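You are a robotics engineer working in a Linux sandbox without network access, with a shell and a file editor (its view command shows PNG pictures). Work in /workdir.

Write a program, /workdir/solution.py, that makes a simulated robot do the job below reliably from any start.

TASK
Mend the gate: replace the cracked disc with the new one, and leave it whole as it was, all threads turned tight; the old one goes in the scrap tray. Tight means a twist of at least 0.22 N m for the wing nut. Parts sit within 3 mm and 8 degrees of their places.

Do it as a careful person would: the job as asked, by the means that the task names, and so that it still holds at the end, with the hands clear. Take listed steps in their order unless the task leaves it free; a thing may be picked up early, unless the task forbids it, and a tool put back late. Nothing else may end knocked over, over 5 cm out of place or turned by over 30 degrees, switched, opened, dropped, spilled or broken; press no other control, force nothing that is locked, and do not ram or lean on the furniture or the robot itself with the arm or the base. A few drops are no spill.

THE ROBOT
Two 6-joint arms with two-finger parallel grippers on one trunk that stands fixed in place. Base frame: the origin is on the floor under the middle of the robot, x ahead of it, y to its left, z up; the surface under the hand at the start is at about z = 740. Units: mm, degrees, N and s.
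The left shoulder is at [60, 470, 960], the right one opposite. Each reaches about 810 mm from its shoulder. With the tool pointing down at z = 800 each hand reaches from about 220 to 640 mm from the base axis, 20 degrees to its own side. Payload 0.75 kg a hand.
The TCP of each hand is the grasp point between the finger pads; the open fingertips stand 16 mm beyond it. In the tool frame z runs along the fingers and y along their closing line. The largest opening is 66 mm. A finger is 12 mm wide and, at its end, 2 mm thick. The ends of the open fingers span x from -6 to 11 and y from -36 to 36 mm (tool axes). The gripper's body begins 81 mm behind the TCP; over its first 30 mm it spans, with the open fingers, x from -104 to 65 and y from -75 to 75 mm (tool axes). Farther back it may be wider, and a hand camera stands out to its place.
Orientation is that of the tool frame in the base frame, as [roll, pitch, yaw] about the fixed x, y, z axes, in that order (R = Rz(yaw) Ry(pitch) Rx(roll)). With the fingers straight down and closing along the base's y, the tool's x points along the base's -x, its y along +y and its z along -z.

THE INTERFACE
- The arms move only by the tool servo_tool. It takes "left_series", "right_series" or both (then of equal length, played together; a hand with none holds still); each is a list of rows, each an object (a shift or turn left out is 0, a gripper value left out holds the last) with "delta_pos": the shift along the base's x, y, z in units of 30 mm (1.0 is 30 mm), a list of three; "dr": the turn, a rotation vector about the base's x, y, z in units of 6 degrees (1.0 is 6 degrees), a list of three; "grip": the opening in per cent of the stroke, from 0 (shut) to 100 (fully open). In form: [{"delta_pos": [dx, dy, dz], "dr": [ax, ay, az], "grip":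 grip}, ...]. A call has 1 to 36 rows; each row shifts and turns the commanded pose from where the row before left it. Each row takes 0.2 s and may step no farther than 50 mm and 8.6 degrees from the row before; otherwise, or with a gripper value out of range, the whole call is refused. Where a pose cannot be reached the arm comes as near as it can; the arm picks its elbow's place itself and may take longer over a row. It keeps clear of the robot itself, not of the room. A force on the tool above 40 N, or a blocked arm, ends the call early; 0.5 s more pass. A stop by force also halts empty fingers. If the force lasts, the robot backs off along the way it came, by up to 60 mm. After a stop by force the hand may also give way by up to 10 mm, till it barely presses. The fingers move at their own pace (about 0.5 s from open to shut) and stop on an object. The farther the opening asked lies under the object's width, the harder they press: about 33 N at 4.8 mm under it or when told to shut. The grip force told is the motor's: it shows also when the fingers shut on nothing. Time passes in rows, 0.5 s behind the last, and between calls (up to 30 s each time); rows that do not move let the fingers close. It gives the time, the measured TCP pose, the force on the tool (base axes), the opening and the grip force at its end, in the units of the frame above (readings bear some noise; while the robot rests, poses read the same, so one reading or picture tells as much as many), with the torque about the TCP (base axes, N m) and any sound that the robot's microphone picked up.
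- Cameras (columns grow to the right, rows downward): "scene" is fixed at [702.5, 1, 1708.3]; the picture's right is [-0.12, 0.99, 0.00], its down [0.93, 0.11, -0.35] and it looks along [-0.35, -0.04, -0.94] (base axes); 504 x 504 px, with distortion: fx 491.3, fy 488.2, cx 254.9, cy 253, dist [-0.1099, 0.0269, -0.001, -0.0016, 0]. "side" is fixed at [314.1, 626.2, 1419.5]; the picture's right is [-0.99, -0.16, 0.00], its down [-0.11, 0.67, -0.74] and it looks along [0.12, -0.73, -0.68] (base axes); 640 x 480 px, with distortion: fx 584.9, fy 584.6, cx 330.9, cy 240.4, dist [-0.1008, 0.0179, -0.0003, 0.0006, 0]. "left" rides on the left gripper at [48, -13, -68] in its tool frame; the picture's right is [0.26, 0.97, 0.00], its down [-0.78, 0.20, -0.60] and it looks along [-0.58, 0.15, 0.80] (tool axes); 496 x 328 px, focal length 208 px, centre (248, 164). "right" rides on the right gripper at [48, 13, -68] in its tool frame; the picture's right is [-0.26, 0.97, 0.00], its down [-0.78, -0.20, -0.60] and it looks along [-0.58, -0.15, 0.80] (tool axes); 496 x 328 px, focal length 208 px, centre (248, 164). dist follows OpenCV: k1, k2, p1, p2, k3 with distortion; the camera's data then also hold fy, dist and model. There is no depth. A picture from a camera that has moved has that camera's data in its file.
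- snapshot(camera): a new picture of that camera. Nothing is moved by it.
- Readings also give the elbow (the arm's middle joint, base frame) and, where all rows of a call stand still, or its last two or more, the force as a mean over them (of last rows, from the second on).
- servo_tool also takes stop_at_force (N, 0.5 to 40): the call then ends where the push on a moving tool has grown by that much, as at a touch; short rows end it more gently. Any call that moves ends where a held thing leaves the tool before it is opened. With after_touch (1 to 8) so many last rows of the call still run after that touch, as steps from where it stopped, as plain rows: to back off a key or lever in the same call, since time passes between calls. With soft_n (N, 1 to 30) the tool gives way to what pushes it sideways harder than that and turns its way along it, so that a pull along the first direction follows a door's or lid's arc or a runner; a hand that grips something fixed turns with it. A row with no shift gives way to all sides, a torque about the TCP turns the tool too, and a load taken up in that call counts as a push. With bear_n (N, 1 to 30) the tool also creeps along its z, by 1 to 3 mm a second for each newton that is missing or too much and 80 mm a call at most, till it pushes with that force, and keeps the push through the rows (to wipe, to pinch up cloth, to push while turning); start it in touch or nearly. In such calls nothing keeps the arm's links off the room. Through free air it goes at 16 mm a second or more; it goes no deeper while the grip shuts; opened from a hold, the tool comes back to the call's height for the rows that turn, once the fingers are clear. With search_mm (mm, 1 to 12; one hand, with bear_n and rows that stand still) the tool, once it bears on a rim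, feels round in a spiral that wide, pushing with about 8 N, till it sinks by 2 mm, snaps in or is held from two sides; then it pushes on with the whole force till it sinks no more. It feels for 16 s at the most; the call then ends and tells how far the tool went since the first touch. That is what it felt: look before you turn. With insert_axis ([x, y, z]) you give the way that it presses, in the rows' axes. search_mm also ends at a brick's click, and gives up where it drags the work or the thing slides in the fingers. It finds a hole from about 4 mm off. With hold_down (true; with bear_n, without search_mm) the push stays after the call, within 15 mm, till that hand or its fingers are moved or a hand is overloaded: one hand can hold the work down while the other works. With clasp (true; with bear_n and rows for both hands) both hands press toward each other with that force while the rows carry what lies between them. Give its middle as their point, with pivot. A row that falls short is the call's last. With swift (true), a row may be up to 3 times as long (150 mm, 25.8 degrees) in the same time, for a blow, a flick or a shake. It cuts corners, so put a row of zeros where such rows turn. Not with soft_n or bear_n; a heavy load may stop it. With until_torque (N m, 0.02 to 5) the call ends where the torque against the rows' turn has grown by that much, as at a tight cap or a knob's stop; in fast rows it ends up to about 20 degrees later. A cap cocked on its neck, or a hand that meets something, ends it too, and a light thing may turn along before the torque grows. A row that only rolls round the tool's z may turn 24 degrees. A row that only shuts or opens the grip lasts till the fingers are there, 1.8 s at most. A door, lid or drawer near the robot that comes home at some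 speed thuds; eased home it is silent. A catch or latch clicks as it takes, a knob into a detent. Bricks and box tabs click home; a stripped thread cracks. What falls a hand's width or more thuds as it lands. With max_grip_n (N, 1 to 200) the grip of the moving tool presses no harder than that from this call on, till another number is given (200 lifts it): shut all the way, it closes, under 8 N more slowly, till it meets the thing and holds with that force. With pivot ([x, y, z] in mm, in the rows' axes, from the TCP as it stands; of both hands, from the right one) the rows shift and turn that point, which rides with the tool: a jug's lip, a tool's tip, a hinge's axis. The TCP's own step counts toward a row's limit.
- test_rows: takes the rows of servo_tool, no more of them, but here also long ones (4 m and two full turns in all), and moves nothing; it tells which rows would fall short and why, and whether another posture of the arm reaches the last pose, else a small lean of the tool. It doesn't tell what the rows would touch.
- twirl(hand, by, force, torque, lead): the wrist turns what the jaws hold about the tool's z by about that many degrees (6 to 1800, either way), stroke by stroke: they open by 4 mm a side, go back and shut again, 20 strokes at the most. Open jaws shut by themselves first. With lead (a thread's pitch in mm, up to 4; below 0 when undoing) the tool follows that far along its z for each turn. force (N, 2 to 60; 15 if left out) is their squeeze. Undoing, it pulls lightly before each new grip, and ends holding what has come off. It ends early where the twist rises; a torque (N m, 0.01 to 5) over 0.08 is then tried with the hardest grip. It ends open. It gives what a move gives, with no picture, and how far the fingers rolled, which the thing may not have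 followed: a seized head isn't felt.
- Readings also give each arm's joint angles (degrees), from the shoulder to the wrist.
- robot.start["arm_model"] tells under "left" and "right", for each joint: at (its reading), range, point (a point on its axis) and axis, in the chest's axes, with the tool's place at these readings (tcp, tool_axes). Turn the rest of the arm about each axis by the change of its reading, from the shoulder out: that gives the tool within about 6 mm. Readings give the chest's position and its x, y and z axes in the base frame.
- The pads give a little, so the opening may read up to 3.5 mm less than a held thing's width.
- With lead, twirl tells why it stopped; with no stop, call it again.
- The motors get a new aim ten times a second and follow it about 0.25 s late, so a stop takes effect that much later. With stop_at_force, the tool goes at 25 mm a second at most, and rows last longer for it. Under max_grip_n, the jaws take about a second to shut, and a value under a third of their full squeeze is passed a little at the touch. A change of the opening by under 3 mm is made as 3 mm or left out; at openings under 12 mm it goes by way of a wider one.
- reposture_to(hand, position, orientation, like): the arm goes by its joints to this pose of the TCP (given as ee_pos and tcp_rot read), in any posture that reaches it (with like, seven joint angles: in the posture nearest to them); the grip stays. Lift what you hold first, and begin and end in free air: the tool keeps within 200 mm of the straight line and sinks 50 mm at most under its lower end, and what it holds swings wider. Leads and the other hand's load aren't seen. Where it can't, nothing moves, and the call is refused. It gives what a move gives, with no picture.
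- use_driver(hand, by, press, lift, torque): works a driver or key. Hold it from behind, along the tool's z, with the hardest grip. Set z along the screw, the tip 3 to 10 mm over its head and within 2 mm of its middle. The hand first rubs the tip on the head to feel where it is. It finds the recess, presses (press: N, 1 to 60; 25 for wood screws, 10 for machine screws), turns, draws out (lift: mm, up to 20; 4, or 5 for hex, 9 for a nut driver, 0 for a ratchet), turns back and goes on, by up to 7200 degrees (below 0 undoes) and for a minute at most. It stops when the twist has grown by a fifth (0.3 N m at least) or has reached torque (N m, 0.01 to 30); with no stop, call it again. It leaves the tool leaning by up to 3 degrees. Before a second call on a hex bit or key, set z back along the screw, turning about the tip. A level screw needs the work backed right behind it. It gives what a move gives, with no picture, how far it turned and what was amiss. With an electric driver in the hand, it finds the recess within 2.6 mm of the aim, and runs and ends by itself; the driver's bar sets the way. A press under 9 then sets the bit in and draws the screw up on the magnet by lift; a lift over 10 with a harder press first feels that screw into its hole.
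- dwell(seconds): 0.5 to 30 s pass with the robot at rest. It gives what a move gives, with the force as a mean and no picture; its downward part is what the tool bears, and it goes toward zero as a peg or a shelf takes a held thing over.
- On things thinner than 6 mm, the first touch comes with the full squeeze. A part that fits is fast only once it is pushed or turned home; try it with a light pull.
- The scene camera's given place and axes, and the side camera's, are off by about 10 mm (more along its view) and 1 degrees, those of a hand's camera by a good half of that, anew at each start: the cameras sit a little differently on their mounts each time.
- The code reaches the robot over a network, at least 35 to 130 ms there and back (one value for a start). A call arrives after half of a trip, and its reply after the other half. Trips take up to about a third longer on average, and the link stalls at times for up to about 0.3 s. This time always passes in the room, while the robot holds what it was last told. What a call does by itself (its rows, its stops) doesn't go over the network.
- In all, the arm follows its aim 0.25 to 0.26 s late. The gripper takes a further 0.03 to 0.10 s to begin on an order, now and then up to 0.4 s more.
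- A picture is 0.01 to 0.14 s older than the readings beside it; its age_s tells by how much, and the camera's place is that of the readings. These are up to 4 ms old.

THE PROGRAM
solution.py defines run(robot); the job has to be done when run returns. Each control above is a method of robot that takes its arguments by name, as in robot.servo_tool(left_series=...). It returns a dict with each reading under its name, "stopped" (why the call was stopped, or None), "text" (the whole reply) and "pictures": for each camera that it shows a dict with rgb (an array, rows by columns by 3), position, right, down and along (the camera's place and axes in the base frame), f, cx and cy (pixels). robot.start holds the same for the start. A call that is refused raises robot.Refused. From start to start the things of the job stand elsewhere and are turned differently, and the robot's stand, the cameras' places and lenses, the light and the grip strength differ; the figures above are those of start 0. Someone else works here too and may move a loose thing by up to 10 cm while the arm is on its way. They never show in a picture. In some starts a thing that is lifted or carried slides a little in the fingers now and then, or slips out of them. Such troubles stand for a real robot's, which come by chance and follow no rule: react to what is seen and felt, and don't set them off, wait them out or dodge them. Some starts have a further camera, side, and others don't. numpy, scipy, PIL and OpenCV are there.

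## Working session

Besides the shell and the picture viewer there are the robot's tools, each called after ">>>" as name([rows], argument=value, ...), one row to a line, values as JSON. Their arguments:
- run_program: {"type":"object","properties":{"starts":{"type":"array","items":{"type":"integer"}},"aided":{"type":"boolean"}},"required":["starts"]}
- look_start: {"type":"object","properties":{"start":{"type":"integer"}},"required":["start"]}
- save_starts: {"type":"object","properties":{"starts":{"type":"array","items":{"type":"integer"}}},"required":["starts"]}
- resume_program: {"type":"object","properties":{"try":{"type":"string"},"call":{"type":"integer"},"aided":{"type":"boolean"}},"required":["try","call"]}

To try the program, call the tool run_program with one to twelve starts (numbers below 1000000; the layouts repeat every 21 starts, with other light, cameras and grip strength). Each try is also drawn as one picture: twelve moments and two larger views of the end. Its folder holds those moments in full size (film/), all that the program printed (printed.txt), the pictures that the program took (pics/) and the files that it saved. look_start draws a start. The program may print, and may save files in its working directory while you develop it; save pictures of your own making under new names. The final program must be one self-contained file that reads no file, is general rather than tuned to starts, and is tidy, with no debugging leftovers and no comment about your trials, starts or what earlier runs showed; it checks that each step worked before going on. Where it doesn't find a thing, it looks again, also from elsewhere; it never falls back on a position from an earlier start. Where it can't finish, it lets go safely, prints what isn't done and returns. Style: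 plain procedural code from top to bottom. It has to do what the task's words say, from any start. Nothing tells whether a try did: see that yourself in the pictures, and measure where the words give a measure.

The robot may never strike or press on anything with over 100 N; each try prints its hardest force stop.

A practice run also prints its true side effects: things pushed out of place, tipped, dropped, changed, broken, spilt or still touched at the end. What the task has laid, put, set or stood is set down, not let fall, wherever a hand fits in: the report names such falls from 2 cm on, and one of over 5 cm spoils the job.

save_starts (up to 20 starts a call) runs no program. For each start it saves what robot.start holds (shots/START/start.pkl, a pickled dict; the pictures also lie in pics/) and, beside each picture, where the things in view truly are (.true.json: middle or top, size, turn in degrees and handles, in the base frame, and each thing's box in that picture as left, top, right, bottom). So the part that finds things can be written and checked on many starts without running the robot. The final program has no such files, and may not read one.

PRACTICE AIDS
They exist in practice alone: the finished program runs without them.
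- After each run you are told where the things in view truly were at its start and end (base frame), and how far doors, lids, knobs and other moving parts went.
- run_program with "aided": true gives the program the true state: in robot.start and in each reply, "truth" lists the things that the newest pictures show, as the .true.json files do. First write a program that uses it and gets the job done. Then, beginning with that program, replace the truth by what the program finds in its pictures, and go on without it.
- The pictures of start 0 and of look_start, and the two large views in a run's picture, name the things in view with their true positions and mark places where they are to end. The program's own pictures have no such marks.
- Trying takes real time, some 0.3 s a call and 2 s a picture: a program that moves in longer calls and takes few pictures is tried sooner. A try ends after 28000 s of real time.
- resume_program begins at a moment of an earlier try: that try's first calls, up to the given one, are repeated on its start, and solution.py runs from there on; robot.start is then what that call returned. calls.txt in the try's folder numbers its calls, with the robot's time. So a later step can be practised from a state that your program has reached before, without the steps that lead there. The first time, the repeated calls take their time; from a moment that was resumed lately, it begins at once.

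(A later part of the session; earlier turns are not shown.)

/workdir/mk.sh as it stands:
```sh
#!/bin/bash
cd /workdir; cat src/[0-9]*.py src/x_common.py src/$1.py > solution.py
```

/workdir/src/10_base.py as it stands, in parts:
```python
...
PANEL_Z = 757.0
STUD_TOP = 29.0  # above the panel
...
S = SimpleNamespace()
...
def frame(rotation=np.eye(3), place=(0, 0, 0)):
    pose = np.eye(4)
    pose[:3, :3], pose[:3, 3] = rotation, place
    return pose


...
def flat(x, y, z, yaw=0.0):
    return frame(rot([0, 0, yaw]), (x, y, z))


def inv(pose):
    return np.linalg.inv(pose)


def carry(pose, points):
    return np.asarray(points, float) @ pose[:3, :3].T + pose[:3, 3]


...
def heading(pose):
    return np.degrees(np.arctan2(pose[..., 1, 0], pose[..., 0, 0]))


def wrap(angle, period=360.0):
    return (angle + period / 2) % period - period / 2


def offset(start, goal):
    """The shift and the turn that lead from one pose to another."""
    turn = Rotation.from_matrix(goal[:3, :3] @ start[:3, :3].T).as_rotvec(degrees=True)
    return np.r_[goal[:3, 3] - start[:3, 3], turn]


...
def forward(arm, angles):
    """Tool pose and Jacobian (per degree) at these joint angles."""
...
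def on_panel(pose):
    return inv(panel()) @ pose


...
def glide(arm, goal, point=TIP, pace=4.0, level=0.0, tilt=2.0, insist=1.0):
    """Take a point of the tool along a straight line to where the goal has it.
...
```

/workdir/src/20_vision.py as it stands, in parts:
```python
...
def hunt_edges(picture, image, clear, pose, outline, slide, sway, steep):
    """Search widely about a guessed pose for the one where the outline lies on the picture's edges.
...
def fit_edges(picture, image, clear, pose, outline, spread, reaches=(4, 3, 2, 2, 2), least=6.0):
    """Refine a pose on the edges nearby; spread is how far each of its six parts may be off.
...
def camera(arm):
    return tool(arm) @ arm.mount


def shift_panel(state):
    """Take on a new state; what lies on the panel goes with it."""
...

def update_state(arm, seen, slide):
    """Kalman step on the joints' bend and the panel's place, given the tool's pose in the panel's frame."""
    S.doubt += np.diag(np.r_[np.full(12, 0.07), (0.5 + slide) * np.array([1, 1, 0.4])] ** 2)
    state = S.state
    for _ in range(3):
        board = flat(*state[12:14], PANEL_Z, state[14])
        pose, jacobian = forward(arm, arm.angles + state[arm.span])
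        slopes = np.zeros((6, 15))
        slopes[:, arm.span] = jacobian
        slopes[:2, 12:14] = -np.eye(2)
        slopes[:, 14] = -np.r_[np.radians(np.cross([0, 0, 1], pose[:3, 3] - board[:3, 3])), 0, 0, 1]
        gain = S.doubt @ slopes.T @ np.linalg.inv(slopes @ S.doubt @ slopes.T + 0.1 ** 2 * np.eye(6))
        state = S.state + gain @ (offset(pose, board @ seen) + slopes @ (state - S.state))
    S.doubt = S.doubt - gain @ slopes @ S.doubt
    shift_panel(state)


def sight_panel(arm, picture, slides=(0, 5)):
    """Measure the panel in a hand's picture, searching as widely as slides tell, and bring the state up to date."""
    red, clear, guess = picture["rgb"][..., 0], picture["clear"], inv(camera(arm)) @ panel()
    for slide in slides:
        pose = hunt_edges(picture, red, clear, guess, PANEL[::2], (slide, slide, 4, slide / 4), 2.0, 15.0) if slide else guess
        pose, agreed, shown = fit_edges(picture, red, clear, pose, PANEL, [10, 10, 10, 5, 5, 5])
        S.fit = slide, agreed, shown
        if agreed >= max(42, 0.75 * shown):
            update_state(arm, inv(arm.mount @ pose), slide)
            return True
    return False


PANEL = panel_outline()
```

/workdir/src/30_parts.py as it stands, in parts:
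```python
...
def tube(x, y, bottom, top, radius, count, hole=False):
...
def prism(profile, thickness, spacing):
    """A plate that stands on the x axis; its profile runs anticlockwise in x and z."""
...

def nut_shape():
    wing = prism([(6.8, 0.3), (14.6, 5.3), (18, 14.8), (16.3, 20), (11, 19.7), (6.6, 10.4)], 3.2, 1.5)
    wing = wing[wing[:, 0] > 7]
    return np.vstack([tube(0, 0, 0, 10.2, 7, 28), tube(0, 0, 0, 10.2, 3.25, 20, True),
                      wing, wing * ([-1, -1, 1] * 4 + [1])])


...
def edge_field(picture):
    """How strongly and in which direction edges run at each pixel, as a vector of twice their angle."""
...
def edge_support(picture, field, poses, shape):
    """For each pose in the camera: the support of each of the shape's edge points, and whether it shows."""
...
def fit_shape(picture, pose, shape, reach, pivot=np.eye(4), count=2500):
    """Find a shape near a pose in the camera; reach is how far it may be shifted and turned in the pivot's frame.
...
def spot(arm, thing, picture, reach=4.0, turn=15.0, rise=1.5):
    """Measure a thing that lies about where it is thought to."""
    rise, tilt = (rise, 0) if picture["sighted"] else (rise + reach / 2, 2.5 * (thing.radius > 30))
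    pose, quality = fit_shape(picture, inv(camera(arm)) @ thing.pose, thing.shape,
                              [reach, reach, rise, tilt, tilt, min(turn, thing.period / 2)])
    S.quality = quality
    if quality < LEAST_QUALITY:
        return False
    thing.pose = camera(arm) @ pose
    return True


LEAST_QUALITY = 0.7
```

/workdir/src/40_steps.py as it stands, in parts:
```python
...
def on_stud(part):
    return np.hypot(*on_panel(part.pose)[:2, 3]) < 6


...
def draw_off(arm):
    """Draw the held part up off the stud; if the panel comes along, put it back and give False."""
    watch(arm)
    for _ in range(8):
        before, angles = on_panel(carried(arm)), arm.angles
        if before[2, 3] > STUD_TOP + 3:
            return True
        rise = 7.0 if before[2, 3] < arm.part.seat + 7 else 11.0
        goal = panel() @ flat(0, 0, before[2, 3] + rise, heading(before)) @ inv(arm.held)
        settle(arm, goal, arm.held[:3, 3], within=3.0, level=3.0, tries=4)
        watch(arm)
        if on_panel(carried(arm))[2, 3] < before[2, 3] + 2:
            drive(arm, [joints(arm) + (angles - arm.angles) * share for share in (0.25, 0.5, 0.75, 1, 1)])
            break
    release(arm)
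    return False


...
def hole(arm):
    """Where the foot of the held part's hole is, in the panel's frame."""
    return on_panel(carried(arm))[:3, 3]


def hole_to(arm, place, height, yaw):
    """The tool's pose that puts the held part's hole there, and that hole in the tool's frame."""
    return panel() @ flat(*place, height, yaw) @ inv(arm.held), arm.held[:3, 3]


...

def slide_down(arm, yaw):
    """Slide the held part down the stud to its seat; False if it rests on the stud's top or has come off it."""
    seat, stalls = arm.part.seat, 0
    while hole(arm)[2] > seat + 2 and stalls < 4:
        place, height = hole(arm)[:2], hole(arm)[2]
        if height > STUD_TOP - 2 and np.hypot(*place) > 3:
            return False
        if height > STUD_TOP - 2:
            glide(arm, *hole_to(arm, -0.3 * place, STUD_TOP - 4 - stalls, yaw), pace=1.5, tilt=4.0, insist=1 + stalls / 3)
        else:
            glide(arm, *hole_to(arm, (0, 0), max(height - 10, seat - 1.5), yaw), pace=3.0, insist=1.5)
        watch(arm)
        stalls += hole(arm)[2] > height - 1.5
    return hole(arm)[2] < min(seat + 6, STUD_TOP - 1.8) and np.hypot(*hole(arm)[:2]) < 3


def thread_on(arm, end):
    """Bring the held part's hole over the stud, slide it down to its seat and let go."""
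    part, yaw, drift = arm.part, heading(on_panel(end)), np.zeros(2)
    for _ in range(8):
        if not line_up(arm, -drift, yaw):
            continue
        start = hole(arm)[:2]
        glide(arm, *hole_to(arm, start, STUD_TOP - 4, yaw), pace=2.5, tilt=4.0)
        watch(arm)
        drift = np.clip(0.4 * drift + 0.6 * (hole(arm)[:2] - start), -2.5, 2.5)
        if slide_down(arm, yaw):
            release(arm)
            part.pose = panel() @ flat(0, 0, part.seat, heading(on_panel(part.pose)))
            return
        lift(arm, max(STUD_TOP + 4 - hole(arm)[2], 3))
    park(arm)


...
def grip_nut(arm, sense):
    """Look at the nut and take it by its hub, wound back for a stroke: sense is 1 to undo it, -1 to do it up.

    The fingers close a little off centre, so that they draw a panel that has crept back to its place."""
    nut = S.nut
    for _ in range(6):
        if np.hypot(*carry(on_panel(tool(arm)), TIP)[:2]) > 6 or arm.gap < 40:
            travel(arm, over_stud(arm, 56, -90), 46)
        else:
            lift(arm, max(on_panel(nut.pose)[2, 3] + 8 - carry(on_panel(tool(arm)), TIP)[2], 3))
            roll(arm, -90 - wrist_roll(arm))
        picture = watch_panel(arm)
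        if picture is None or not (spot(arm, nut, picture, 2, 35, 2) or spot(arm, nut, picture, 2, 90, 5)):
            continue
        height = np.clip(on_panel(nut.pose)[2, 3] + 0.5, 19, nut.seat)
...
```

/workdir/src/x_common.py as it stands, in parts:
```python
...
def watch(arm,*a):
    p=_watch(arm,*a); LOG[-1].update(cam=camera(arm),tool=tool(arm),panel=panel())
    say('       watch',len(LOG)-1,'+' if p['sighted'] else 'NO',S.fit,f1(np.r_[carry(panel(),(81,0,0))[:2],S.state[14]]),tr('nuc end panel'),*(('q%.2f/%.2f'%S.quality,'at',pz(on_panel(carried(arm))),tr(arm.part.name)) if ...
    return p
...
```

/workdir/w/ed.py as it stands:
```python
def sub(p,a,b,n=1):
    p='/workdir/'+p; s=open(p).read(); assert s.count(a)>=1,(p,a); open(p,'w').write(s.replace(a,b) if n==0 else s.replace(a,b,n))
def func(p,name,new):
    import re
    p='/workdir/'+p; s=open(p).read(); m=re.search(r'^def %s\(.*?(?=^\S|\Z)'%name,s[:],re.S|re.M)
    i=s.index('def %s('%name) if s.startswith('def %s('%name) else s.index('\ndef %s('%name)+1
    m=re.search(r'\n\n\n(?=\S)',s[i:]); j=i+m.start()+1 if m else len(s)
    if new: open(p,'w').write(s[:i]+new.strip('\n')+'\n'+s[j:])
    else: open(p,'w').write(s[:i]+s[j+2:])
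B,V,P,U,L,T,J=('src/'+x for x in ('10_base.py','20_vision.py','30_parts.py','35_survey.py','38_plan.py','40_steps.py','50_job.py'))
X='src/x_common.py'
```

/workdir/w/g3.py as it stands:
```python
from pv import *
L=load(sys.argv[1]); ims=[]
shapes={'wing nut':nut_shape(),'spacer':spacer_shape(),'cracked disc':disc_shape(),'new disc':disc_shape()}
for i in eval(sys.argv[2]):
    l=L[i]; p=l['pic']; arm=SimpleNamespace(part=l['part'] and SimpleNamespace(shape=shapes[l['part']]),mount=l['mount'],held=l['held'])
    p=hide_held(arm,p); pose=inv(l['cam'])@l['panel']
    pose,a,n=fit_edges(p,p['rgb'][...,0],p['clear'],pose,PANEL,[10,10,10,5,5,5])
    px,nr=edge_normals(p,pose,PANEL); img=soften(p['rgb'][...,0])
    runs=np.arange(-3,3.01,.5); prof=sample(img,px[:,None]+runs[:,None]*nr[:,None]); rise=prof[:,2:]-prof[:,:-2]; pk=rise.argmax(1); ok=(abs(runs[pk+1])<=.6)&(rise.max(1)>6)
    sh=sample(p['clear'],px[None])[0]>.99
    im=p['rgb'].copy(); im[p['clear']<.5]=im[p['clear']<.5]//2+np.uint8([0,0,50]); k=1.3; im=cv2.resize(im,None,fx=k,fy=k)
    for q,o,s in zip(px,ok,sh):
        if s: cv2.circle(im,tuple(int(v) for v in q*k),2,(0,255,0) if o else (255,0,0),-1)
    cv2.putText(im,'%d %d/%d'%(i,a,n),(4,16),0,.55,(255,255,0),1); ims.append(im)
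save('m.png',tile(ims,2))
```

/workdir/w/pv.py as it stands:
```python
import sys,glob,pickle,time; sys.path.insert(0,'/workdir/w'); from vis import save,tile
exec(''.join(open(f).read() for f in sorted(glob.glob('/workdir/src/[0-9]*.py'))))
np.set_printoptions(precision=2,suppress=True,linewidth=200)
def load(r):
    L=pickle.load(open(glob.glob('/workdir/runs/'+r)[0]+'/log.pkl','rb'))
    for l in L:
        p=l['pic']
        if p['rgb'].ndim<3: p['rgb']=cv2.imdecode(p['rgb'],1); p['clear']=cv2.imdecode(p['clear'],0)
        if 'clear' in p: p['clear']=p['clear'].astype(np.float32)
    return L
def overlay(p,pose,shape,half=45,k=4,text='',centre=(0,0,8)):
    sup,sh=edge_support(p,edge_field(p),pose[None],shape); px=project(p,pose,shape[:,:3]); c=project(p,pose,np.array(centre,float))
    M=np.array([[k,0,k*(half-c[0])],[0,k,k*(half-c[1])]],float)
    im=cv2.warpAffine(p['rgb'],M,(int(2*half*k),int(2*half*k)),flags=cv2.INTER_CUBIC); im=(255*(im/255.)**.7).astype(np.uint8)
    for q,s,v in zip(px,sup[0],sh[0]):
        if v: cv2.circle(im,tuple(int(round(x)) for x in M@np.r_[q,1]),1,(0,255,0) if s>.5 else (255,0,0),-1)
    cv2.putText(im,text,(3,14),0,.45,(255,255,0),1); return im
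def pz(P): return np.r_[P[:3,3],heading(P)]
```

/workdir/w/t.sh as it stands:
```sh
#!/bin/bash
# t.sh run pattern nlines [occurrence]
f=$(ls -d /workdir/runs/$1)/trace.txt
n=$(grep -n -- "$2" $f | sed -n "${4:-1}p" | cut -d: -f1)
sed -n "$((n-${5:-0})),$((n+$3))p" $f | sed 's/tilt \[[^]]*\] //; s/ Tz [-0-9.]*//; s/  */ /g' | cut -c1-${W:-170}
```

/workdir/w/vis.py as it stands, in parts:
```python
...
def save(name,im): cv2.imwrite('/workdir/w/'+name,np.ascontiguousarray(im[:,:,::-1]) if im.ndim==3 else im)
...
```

View /workdir/w/m.png

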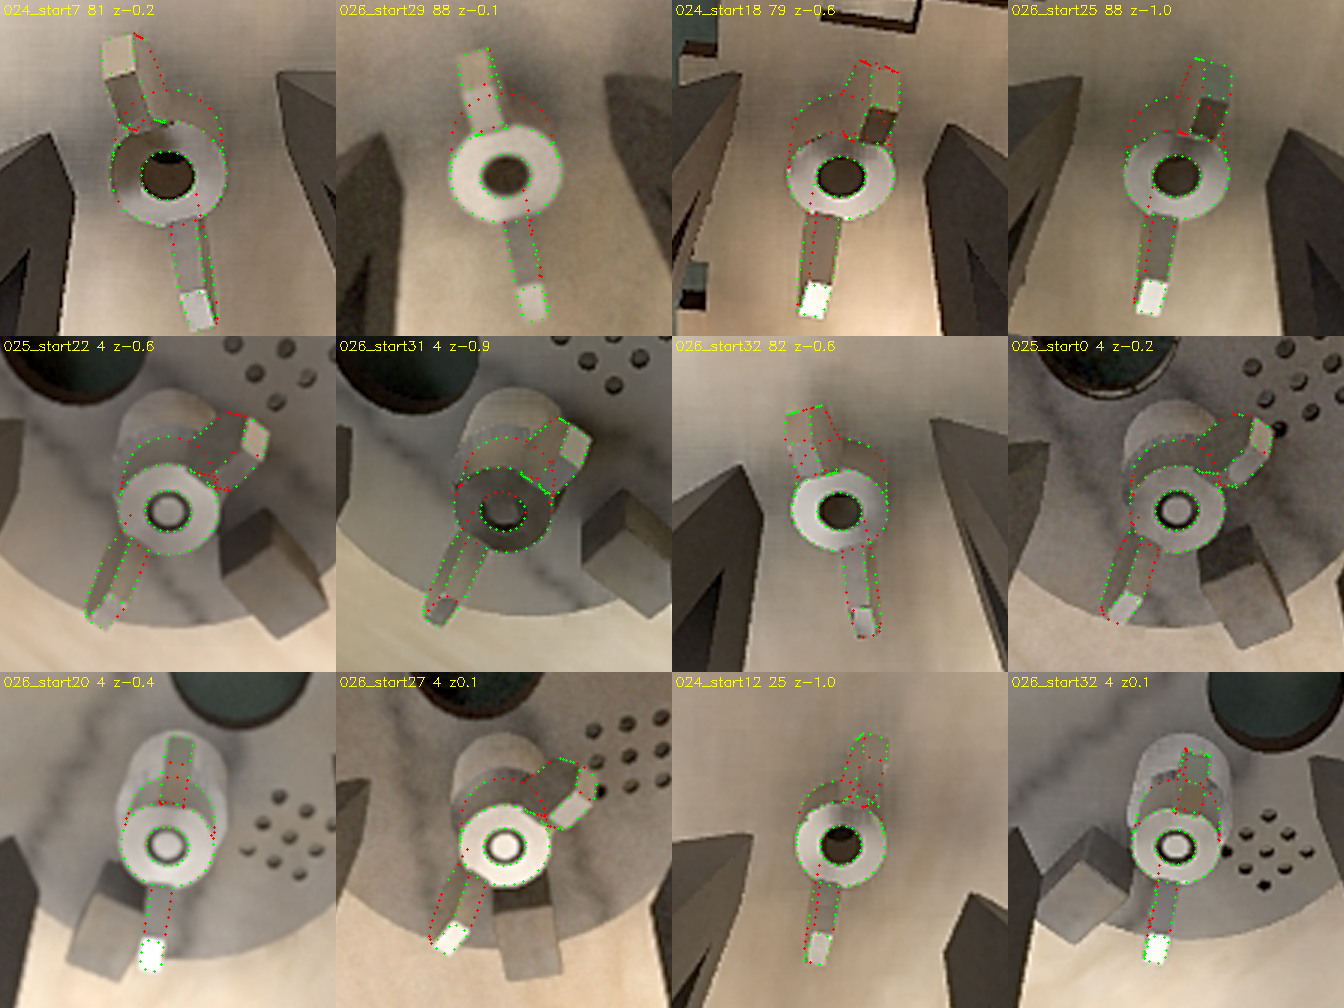

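```bash
cd /workdir/w; cat > i2.py <<'E'
from pv import *
items=pickle.load(open('nuts.pkl','rb'))
for it in items:
    p=it['pic']; p['clear']=p['clear'].astype(np.float32)
items=sorted(items,key=lambda i:(i['P']@flat(*i['v'][:4]))[2,3])
def fitz(shape,it,reach=[3,3,3,0,0,4],z=None):
    P,q=fit_shape(it['pic'],it['P']@flat(*it['v'][:2],it['z'],it['v'][3]),shape,reach,count=600)
    return pz(inv(it['P'])@P),q
if __name__=='__main__':
    st=[i for i in items if i['z']==19]; fl=[i for i in items if i['z']==0]
    full=nut_shape(); hub=np.vstack([tube(0, 0, 0, 10.2, 7, 28), tube(0, 0, 0, 10.2, 3.25, 20, True)]); wings=full[len(hub):]
    top=hub[hub[:,2]>10.1]
    for nm,sh in (('full',full),('hub',hub),('top',top),('wings',wings)):
        a=np.array([fitz(sh,i)[0] for i in st[:30]]); b=np.array([fitz(sh,i)[0] for i in fl[:40]])
        c=[]
        for i in st[:30]:
            P,q=fit_shape(i['pic'],i['P']@flat(0,0,19,i['v'][3]),sh,[0,0,3,0,0,4],count=400); c.append(pz(inv(i['P'])@P)[2]-19)
        print(nm,'stud',np.median(a[:,:3]-[0,0,19],0),a[:,:3].std(0),'flat z',np.median(b[:,2]),b[:,2].std(),'stud z only',np.median(c),np.std(c))
E
time python i2.py
```

```text
full stud [ 0.14  0.01 -0.28] [0.25 0.25 0.43] flat z -1.184021622424055 0.6303026922340015 stud z only -3.8042221682133004e-05 0.33485070482309576
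hub stud [0.04 0.08 0.18] [0.28 0.27 0.73] flat z -0.7154909754612504 0.76529819217081 stud z only 0.0619537276833384 0.2961635571256023
top stud [-0.21  0.13  0.8 ] [0.34 0.32 0.7 ] flat z -0.7925517469162173 0.8180357692421153 stud z only 0.0116339928287843 0.28337374554128636
wings stud [ 0.26 -0.05 -0.62] [0.7  0.46 0.9 ] flat z -1.1433320004135439 0.6667850149139496 stud z only -0.1250741212584785 0.7974529713077799
real	0m22.280s
user	0m28.322s
sys	0m1.341s
```

```bash
cd /workdir/w; cat > i3.py <<'E'
from i2 import *
full=nut_shape()
rows=[]
for i in items:
    v,q=fitz(full,i); P=i['P']@flat(*v)
    rows.append((i['z'],P[2,3],v[2]-i['z'],q,wrap(heading(inv(i['P']))-v[3]+90,180)))
rows=np.array(rows)
for z in (0,19):
    for lo,hi in ((0,100),(100,110),(110,120),(120,130),(130,150),(150,300)):
        m=(rows[:,0]==z)&(rows[:,1]>lo)&(rows[:,1]<=hi)
        if m.any(): print(z,lo,hi,m.sum(),np.median(rows[m,2]).round(2),rows[m,2].std().round(2),rows[m,3].mean().round(2))
L=load('026_start28')
for n in (0,3,79,80,85): print(L[n]['truth'].get('wing nut'),L[n]['truth'].get('spacer'))
E
time python i3.py
```

```text
0 0 100 18 -0.88 0.6 1.19
0 100 110 15 -1.45 0.62 1.26
0 110 120 18 -1.1 0.4 1.26
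0 120 130 17 -1.52 0.64 1.27
0 130 150 18 -1.27 0.72 1.21
0 150 300 1 -1.82 0.0 1.18
19 0 100 7 0.06 0.42 1.3
19 100 110 12 -0.28 0.37 1.17
19 110 120 13 -0.37 0.51 1.18
19 120 130 12 -0.27 0.87 0.99
19 130 150 8 -0.4 0.34 1.08
{'name': 'wing nut', 'centre': [454.0, -31.0, 786.0], 'size': [36.0, 14.0, 20.0], 'yaw': -89.0, 'tilt': 0, 'foot_top_z': [776.0, 796.0]} {'name': 'spacer', 'centre': [454.0, -31.0, 768.0], 'size': [18.0, 18.0, 16.0], 'yaw': -89.0, 'tilt': 0, 'foot_top_z': [760.0, 776.0]}
{'name': 'wing nut', 'centre': [454.0, -31.0, 786.0], 'size': [36.0, 14.0, 20.0], 'yaw': -89.0, 'tilt': 0, 'foot_top_z': [776.0, 796.0]} {'name': 'spacer', 'centre': [454.0, -31.0, 768.0], 'size': [18.0, 18.0, 16.0], 'yaw': -89.0, 'tilt': 0, 'foot_top_z': [760.0, 776.0]}
{'name': 'wing nut', 'centre': [457.0, -128.0, 767.0], 'size': [36.0, 14.0, 20.0], 'yaw': -94.0, 'tilt': 0, 'foot_top_z': [757.0, 777.0]} {'name': 'spacer', 'centre': [452.0, -35.0, 768.0], 'size': [18.0, 18.0, 16.0], 'yaw': -102.0, 'tilt': 0, 'foot_top_z': [760.0, 776.0]}
{'name': 'wing nut', 'centre': [457.0, -128.0, 767.0], 'size': [36.0, 14.0, 20.0], 'yaw': -94.0, 'tilt': 0, 'foot_top_z': [757.0, 777.0]} {'name': 'spacer', 'centre': [452.0, -35.0, 768.0], 'size': [18.0, 18.0, 16.0], 'yaw': -102.0, 'tilt': 0, 'foot_top_z': [760.0, 776.0]}
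{'name': 'wing nut', 'centre': [452.0, -33.0, 796.0], 'size': [36.0, 14.0, 20.0], 'yaw': -54.0, 'tilt': 2, 'foot_top_z': [786.0, 806.0]} {'name': 'spacer', 'centre': [453.0, -35.0, 768.0], 'size': [18.0, 18.0, 16.0], 'yaw': -102.0, 'tilt': 0, 'foot_top_z': [760.0, 776.0]}
real	0m19.458s
user	0m30.819s
sys	0m1.661s
```

```bash
cd /workdir/w; cat > i4.py <<'E'
from i2 import *
def shape(x):
    r,h,rh,t=x[:4]; wing=prism(x[4:].reshape(-1,2),t,1.5); wing=wing[wing[:,0]>7]
    return np.vstack([tube(0,0,0,h,r,28),tube(0,0,0,h,rh,20,True),wing,wing*([-1,-1,1]*4+[1])])
x0=np.r_[7,10.2,3.25,3.2,np.ravel([(6.8, 0.3), (14.6, 5.3), (18, 14.8), (16.3, 20), (11, 19.7), (6.6, 10.4)])]
use=[i for i in items if (i['P']@flat(*i['v'][:4]))[2,3]<125]
print(len(use))
def align(sh):
    for i in use:
        s=i['z']==19
        P,q=fit_shape(i['pic'],i['P']@flat(*(i['v'][:2] if not s else (0,0)),i['z'],i['v'][3]),sh,[.3 if s else 2,.3 if s else 2,0,0,0,3],count=300); i['fit']=P
def score(x):
    sh=shape(x); t=0
    for i in use:
        s,v=edge_support(i['pic'],edge_field(i['pic']),i['fit'][None],sh); t+=s.sum()/v.sum()
    return t/len(use)
x=x0.copy()
for rnd in range(4):
    align(shape(x)); best=score(x); print(rnd,best,x)
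    for k in range(len(x)):
        for st in (.4,.15,.06):
            for sg in (1,-1):
                for _ in range(4):
                    y=x.copy(); y[k]+=sg*st; s=score(y)
                    if s>best: best,x=s,y
                    else: break
print(best,x); np.save('nutx.npy',x)
for nm,sh in (('old',shape(x0)),('new',shape(x))):
    for z in (0,19):
        R=np.array([np.r_[fitz(sh,i)] for i in items if i['z']==z]); print(nm,z,np.median(R[:,2])-z,R[:,2].std(),R[:,4].mean(),R[:,4].min())
E
time python i4.py
```

```text
100
0 1.188704481540018 [ 7.   10.2   3.25  3.2   6.8   0.3  14.6   5.3  18.   14.8  16.3  20.   11.   19.7   6.6  10.4 ]
1 1.25722757470555 [ 7.   10.14  3.19  3.29  6.95  0.36 14.26  4.9  17.91 15.05 16.3  20.   10.23 19.76  6.54 10.34]
2 1.2630304617792216 [ 7.   10.14  3.19  3.29  6.95  0.36 14.17  4.65 17.97 15.11 16.15 20.   10.23 19.76  6.54 10.28]
3 1.268888019847089 [ 7.   10.14  3.19  3.29  6.95  0.7  14.02  4.59 17.97 15.11 16.15 20.   10.23 19.76  6.54 10.34]
1.26927603035428 [ 7.   10.14  3.19  3.29  6.95  0.64 14.02  4.59 17.97 15.11 16.15 20.   10.17 19.76  6.48 10.28]
old 0 -1.2362551974053275 0.63636522522468 1.2372029163548606 0.8041742828451952
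old 19 -0.2959313812914175 0.5693377484170469 1.132268200107845 0.908496133599746
new 0 -0.22196552227435973 0.4858657035255572 1.3112392953232805 0.8358363050944163
new 19 0.3393091499764864 0.48680140288676765 1.202398607232102 0.8414048292687938
real	0m55.459s
user	1m3.156s
sys	0m3.602s
```

```bash
cd /workdir/w; python - <<'E'
from ed import *
func(P,'nut_shape','''def nut_shape():
    wing = prism([(7, 0.6), (14, 4.6), (18, 15.1), (16.2, 20), (10.2, 19.8), (6.5, 10.3)], 3.3, 1.5)
    wing = wing[wing[:, 0] > 7]
    return np.vstack([tube(0, 0, 0, 10.1, 7, 28), tube(0, 0, 0, 10.1, 3.2, 20, True),
                      wing, wing * ([-1, -1, 1] * 4 + [1])])
''')
sub(P,'''    thing.pose = camera(arm) @ pose
    return True
''','''    thing.pose = camera(arm) @ pose
    ray, above = thing.pose[:3, 3] - camera(arm)[:3, 3], thing.pose[2, 3] - PANEL_Z
    if picture["sighted"] and abs(above) < 2 and not on_stud(thing):
        thing.pose[:3, 3] -= ray * above / ray[2]
    return True
''')
E
cd ..; grep -n "==" runs/026_start27/trace.txt | tail -22; W=200 w/t.sh 026_start27 "== find_panel right" 40 1 14
```

```text
1:== survey
4:== put_aside wing nut
5:== find_panel left
10:== undo_nut left
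154:== make_trip wing nut
159:== take left wing nut 
167:== draw_off left
175:== set_down left
183:== put_aside spacer
184:== make_trip spacer
189:== take left spacer 
197:== draw_off left
211:== set_down left
220:== scrap cracked disc
221:== make_trip cracked disc
226:== take left cracked disc 
237:== draw_off left
251:== set_down left
260:== make_trip cracked disc
264:== find_panel right
277:== survey
 watch 48 NO (5, 27, 49) [454.8 35.5 -101.7] TW 456 37 740 y-101 t0 q1.49/1.49 at [172.7 -66.8 18.7 -90.2 0.2] T 171 -67 17 y-91 t1
== set_down left
 302 #255 settle l [172.2 -97.5 16.0] yaw 89 gap 10.9 Fz -0.1 part [173.0 -67.8 11.2 -90.2 0.2]
 watch 49 NO (5, 25, 25) [454.8 35.5 -101.7] TW 456 37 740 y-101 t0 q1.48/1.48 at [173.1 -67.8 11.2 -90.1 0.3] T 172 -69 10 y-91 t1
 304 #257 glide l [172.2 -94.9 7.4] yaw 89 gap 10.9 Fz 0.5 part [173.2 -65.2 3.0 -90.1 1.4]
 306 #258 glide l [171.7 -95.6 4.2] yaw 89 gap 10.9 Fz 5.2 part [172.7 -65.9 -0.2 -90.1 1.7]
 307 #259 grip l [172.3 -96.0 3.7] yaw 89 gap 26.9 Fz 0.3 
 308 #260 lift l [172.4 -96.6 28.3] yaw 89 gap 26.9 Fz -3.6 
 watch 50 NO (5, 39, 88) [454.8 35.5 -101.7] TW 456 37 740 y-101 t0
 spot cracked disc q1.37 [172.2 -65.6 0.2 -90.6 1.7] T 171 -67 0 y-91 t0
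== make_trip cracked disc
 plan right way 180 lean 0 cost 2.3 [172.2 -65.6 0.2 -90.6 1.7] -> [413.7 31.7 -13.0 11.7 0.0] True
 313 #263 travel l [142.0 -81.3 123.8] yaw 155 gap 26.9 Fz 0.9 
 316 #264 swing_to l [-329.1 -210.8 226.6] yaw -79 gap 26.9 Fz 2.8 
== find_panel right
 318 #265 swing_to r [150.4 -32.1 149.8] yaw -26 gap 65.9 Fz -3.4 
 watch 51 + (20, 242, 275) [450.3 39.5 -98.4] TW 456 37 740 y-101 t0
 322 #268 travel r [125.3 -44.9 85.9] yaw -98 gap 30.0 Fz -1.6 
 watch 52 NO (15, 112, 161) [450.3 39.5 -98.4] TW 456 37 740 y-101 t0
 325 #271 travel r [138.0 -61.0 141.3] yaw -79 gap 30.0 Fz -1.0 
 watch 53 + (20, 174, 220) [452.0 40.3 -98.4] TW 456 37 740 y-101 t0
 327 #274 travel r [128.5 -45.7 83.3] yaw -98 gap 30.0 Fz -0.6 
 watch 54 NO (15, 111, 159) [452.0 40.3 -98.4] TW 456 37 740 y-101 t0
 333 #277 travel r [163.6 -13.8 141.2] yaw 21 gap 30.0 Fz 0.4 
 watch 55 + (20, 213, 252) [450.2 39.2 -98.6] TW 456 37 740 y-101 t0
 339 #280 travel r [126.9 -47.6 82.0] yaw -98 gap 30.0 Fz -3.5 
 watch 56 NO (15, 117, 165) [450.2 39.2 -98.6] TW 456 37 740 y-101 t0
== survey
 342 #283 travel r [144.6 -79.6 124.3] yaw -63 gap 30.0 Fz -0.8 
 344 #284 swing_to r [610.8 -39.2 226.8] yaw -81 gap 30.0 Fz 3.0 
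 347 #286 swing_to r [152.1 -33.3 150.1] yaw -27 gap 30.0 Fz -3.0 
 watch 57 + (20, 217, 247) [451.3 38.9 -98.8] TW 456 37 740 y-101 t0
 351 #289 travel r [126.6 -48.3 78.5] yaw -98 gap 30.0 Fz -0.1 
 watch 58 NO (15, 108, 156) [451.3 38.9 -98.8] TW 456 37 740 y-101 t0
 354 #292 travel r [134.6 -62.8 143.4] yaw -79 gap 30.0 Fz 2.3 
 watch 59 + (20, 174, 220) [452.5 39.7 -98.8] TW 456 37 740 y-101 t0
 357 #295 travel r [125.3 -46.7 80.9] yaw -98 gap 30.0 Fz 1.2 
 watch 60 NO (15, 113, 161) [452.5 39.7 -98.8] TW 456 37 740 y-101 t0
Traceback (most recent call last):
 File "solution.py", line 1548, in mend
 try: _mend(todo)
 ~~~~~^^^^^^
 File "solution.py", line 1437, in mend
 scrap(S.old_disc)
 ~~~~~^^^^^^^^^^^^
 File "solution.py", line 1505, in w
 try: out=fn(*a,**k)
 ~~^^^^^^^^
 File "solution.py", line 1398, in scrap
 make_trip(part, tray_goals(), [grasp for grasp in part.grasps if abs(grasp.lean) < 30], lay_in_tray)
 ~~~~~~~~~^^^^^^^^^^^^^^^^^^^^^^^^^^^^^^^^^^^^^^^^^^^^^^^^^^^^^^^^^^^^^^^^^^^^^^^^^^^^^^^^^^^^^^^^^^^
 File "solution.py", line 1505, in w
 try: out=fn(*a,**k)
 ~~^^^^^^^^
 File "solution.py", line 1237, in make_trip
```

```bash
cd /workdir/w; python g3.py 026_start27 "[51,52,53,50]"
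```

```text
(no output)
```

View /workdir/w/m.png

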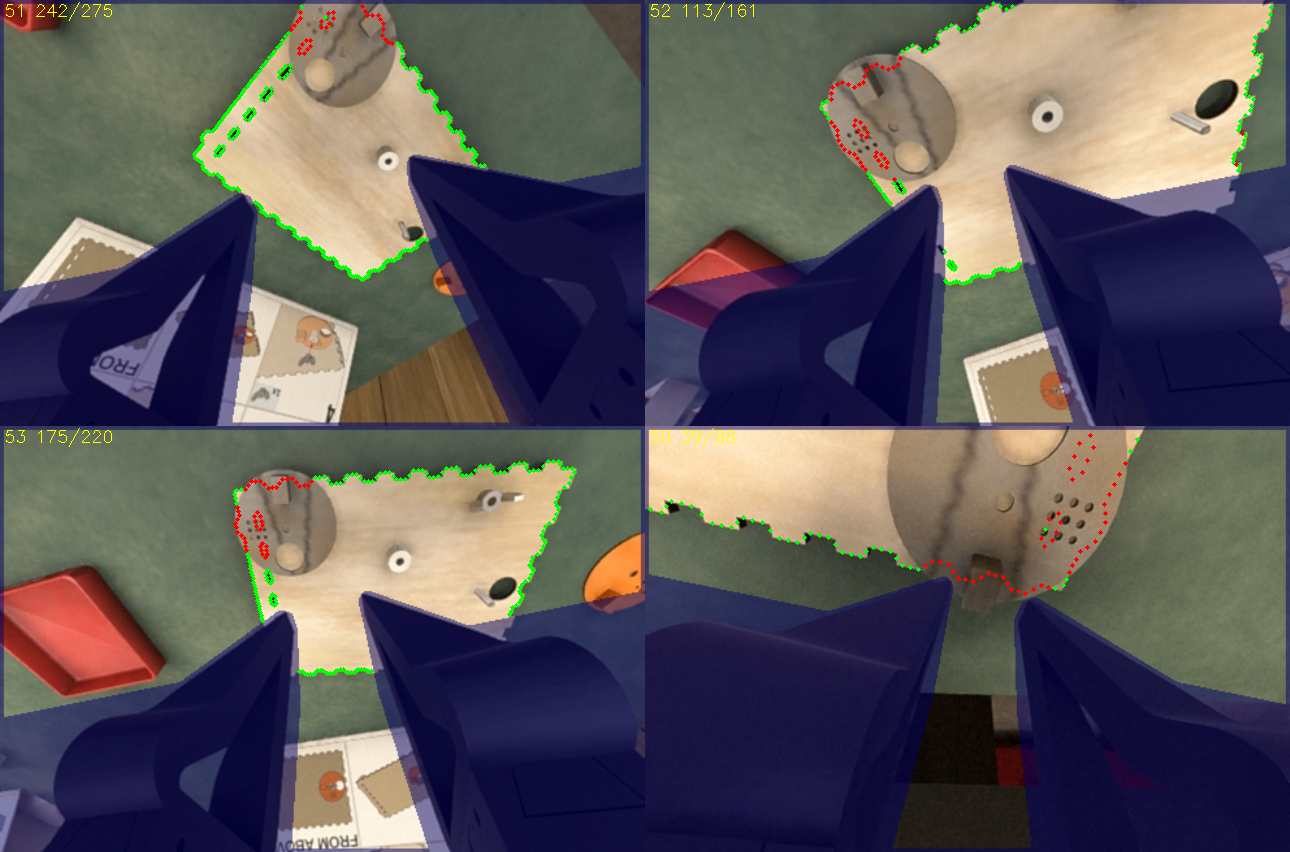

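```bash
cd /workdir/w; python - <<'E'
from ed import *
sub(V,'''    for slide in slides:
        pose = hunt_edges(picture, red, clear, guess, PANEL[::2], (slide, slide, 4, slide / 4), 2.0, 15.0) if slide else guess
        pose, agreed, shown = fit_edges(picture, red, clear, pose, PANEL, [10, 10, 10, 5, 5, 5])
''','''    outline = PANEL
    for part in S.parts:
        if part is not arm.part and not on_stud(part):
            outline = outline[np.linalg.norm(outline[:, :2] - on_panel(part.pose)[:2, 3], axis=1) > part.radius + 4]
    for slide in slides:
        spread = (slide, slide, 4, slide / 4)
        pose = hunt_edges(picture, red, clear, guess, outline[::2], spread, 2.0, 15.0) if slide else guess
        pose, agreed, shown = fit_edges(picture, red, clear, pose, outline, [10, 10, 10, 5, 5, 5])
''')
E
cat > i5.py <<'E'
from pv import *
import copy
RUNS={r.split('/')[-1]:pickle.load(open(r+'/ek.pkl','rb')) for r in sorted(glob.glob('/workdir/runs/026*'))}
def truth(e):
    T=e['T']; return None if T is None else np.r_[T['centre'][:2],T['yaw']]
def centre(s): return np.r_[carry(flat(*s[12:14],0,s[14]),(81,0,0))[:2],s[14]]
if __name__=='__main__':
  for n,(EK,A,B) in RUNS.items():
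    E=[e for e in EK if 'seen' in e]
    err=np.array([centre(E[k+1]['state'])-truth(E[k]) for k in range(len(E)-1) if truth(E[k]) is not None]); err[:,2]=wrap(err[:,2])
    d=np.hypot(*err[:,:2].T)
    print(n,len(E),'slides',[e['slide'] for e in E if e['slide']][:20],'d',d[::len(d)//10].round(0),'max %.0f yaw %.1f'%(d.max(),np.abs(err[:,2]).max()))
E
python i5.py
```

```text
026_start20 92 slides [20, 20, 20] d [8. 4. 4. 5. 5. 5. 5. 6. 6. 6. 6.] max 8 yaw 4.7
026_start24 84 slides [20, 20, 20] d [6. 6. 5. 6. 4. 4. 5. 6. 6. 6. 6.] max 7 yaw 2.1
026_start25 98 slides [20, 20, 20] d [2. 5. 4. 4. 4. 2. 4. 4. 5. 4. 4.] max 5 yaw 4.2
026_start26 91 slides [20, 20, 20] d [3. 3. 5. 2. 2. 3. 4. 3. 4. 4.] max 5 yaw 1.6
026_start27 53 slides [20, 20, 20, 20, 20, 20] d [2. 2. 2. 2. 1. 1. 2. 2. 2. 2. 0.] max 6 yaw 2.6
026_start28 84 slides [20, 20, 20] d [1. 2. 2. 1. 1. 1. 4. 2. 1. 2. 2.] max 10 yaw 3.7
026_start29 101 slides [20, 20, 20, 20, 20] d [4. 5. 7. 6. 6. 6. 5. 5. 5. 5.] max 7 yaw 1.5
026_start30 86 slides [20, 20, 20] d [5. 6. 6. 7. 6. 6. 3. 5. 6. 5. 4.] max 12 yaw 3.5
026_start31 83 slides [20, 20, 20, 5] d [5. 5. 5. 5. 5. 3. 5. 5. 5. 4. 5.] max 6 yaw 1.4
026_start32 98 slides [20, 20, 20, 5, 5] d [5. 6. 5. 5. 6. 3. 6. 6. 5. 5. 6.] max 7 yaw 1.5
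```

```bash
cd /workdir/w; cat > i6.py <<'E'
from i5 import *
def replay(EK,A,B,gate=None,q=0.07,qp=0.5,R=0.1):
    arms={d['hand']:SimpleNamespace(**d) for d in (A,B)}; S.parts=[]
    E0=[e for e in EK if 'seen' in e][0]
    S.state=E0['state'].copy(); S.doubt=np.zeros((15,15)); S.doubt[12:,12:]=np.diag([20,20,2.])**2
    for a in arms.values():
        sp=inv(forward(a,a.at)[1])*[3,3,2,2.2,2.2,2.5]; S.doubt[a.span,a.span]=sp@sp.T
    out=[];chi=[]
    for e in EK:
        if 'grip' in e: S.doubt[12:,12:]+=np.diag([2,2,1.5])**2; continue
        arm=arms[e['hand']]; arm.angles=e['angles']; seen=e['seen']; slide=e['slide']
        S.doubt+=np.diag(np.r_[np.full(12,q),(qp+(slide if gate is None else 0))*np.array([1,1,.4])]**2)
        state=S.state
        for it in range(3):
            board=flat(*state[12:14],PANEL_Z,state[14]); pose,J=forward(arm,arm.angles+state[arm.span])
            H=np.zeros((6,15)); H[:,arm.span]=J; H[:2,12:14]=-np.eye(2); H[:,14]=-np.r_[np.radians(np.cross([0,0,1],pose[:3,3]-board[:3,3])),0,0,1]
            y=offset(pose,board@seen)+H@(state-S.state)
            if it==0:
                c=y@inv(H@S.doubt@H.T+R**2*np.eye(6))@y; chi.append(c)
                if gate and c>gate and slide: S.doubt[12:,12:]+=np.diag(slide*np.array([1,1,.4]))**2
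            K=S.doubt@H.T@inv(H@S.doubt@H.T+R**2*np.eye(6)); state=S.state+K@y
        S.doubt=S.doubt-K@H@S.doubt; S.state=state
        if truth(e) is not None: out.append(centre(state)-truth(e))
    out=np.array(out); out[:,2]=wrap(out[:,2]); return out,np.array(chi)
for kw in (dict(),dict(gate=40),dict(gate=40,q=.1),dict(gate=40,q=.15),dict(gate=40,q=.1,qp=.3)):
    r=[replay(*v,**kw) for v in RUNS.values()]
    print(kw,'max d',np.array([np.hypot(*o[:,:2].T).max() for o,c in r]).round(0),'range',np.mean([np.ptp(o,axis=0) for o,c in r],0),'yaw rms',np.sqrt(np.mean([np.mean(o[:,2]**2) for o,c in r])).round(2),'chi q',np.quantile(np.concatenate([c for o,c in r]),[.5,.9,.99]))
E
python i6.py
```

```text
{} max d [ 8.  7.  5.  5.  6. 10.  7. 12.  6.  7.] range [8.54 6.41 3.71] yaw rms 0.71 chi q [ 0.77  4.94 18.27]
{'gate': 40} max d [7. 7. 5. 5. 2. 3. 6. 7. 6. 7.] range [5.8  5.46 2.14] yaw rms 0.57 chi q [ 0.78  5.05 18.27]
{'gate': 40, 'q': 0.1} max d [7. 7. 5. 5. 2. 2. 6. 7. 6. 7.] range [5.88 5.57 2.22] yaw rms 0.58 chi q [ 0.62  4.12 15.02]
{'gate': 40, 'q': 0.15} max d [7. 7. 5. 5. 2. 2. 5. 6. 6. 7.] range [6.13 5.78 2.3 ] yaw rms 0.6 chi q [ 0.47  3.17 12.  ]
{'gate': 40, 'q': 0.1, 'qp': 0.3} max d [8. 7. 5. 5. 3. 3. 6. 6. 6. 7.] range [6.18 5.77 2.28] yaw rms 0.61 chi q [ 0.73  4.89 22.47]
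```

```bash
cd /workdir/w; python - <<'E'
from ed import *
func(V,'update_state','''def update_state(arm, seen, slide):
    """Kalman step on the joints' bend and the panel's place, given the tool's pose in the panel's frame.

    Where that pose comes as a surprise, the panel is taken to have been pushed by up to slide."""
    S.doubt += np.diag(np.r_[np.full(12, 0.08), 0.5, 0.5, 0.2] ** 2)
    state, noise = S.state, 0.1 ** 2 * np.eye(6)
    for step in range(3):
        board = flat(*state[12:14], PANEL_Z, state[14])
        pose, jacobian = forward(arm, arm.angles + state[arm.span])
        slopes = np.zeros((6, 15))
        slopes[:, arm.span] = jacobian
        slopes[:2, 12:14] = -np.eye(2)
        slopes[:, 14] = -np.r_[np.radians(np.cross([0, 0, 1], pose[:3, 3] - board[:3, 3])), 0, 0, 1]
        miss = offset(pose, board @ seen) + slopes @ (state - S.state)
        if step == 0 and miss @ inv(slopes @ S.doubt @ slopes.T + noise) @ miss > 40:
            S.doubt[12:, 12:] += np.diag([slide, slide, 0.4 * slide]) ** 2
        gain = S.doubt @ slopes.T @ inv(slopes @ S.doubt @ slopes.T + noise)
        state = S.state + gain @ miss
    S.doubt = S.doubt - gain @ slopes @ S.doubt
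    shift_panel(state)
''')
func(T,'slide_down','''def slide_down(arm, yaw):
    """Slide the held part down the stud to its seat; False if it rests on the stud's top or has come off it."""
    seat, stalls = arm.part.seat, 0
    while hole(arm)[2] > seat + 1.5 and stalls < 3:
        place, height = hole(arm)[:2], hole(arm)[2]
        if height > STUD_TOP - 2 and np.hypot(*place) > 3:
            return False
        if height > STUD_TOP - 2:
            glide(arm, *hole_to(arm, -0.3 * place, STUD_TOP - 6 - stalls, yaw), pace=1.5, tilt=4.0, insist=1.5)
        else:
            glide(arm, *hole_to(arm, (0, 0), max(height - 10, seat - 2 - stalls), yaw), pace=3.0, insist=1.5)
        watch(arm)
        stalls += hole(arm)[2] > height - 1.5
    return hole(arm)[2] < min(seat + 6, STUD_TOP - 2.4) and np.hypot(*hole(arm)[:2]) < 2
''')
sub(T,"glide(arm, *hole_to(arm, start, STUD_TOP - 4, yaw), pace=2.5, tilt=4.0)","glide(arm, *hole_to(arm, start, STUD_TOP - 5.5, yaw), pace=2.5, tilt=4.0)")
sub(T,'''    for _ in range(8):
        if not line_up''','''    for _ in range(6):
        if not line_up''')
E
cd ..; ./mk.sh x12
```

```text
(no output)
```

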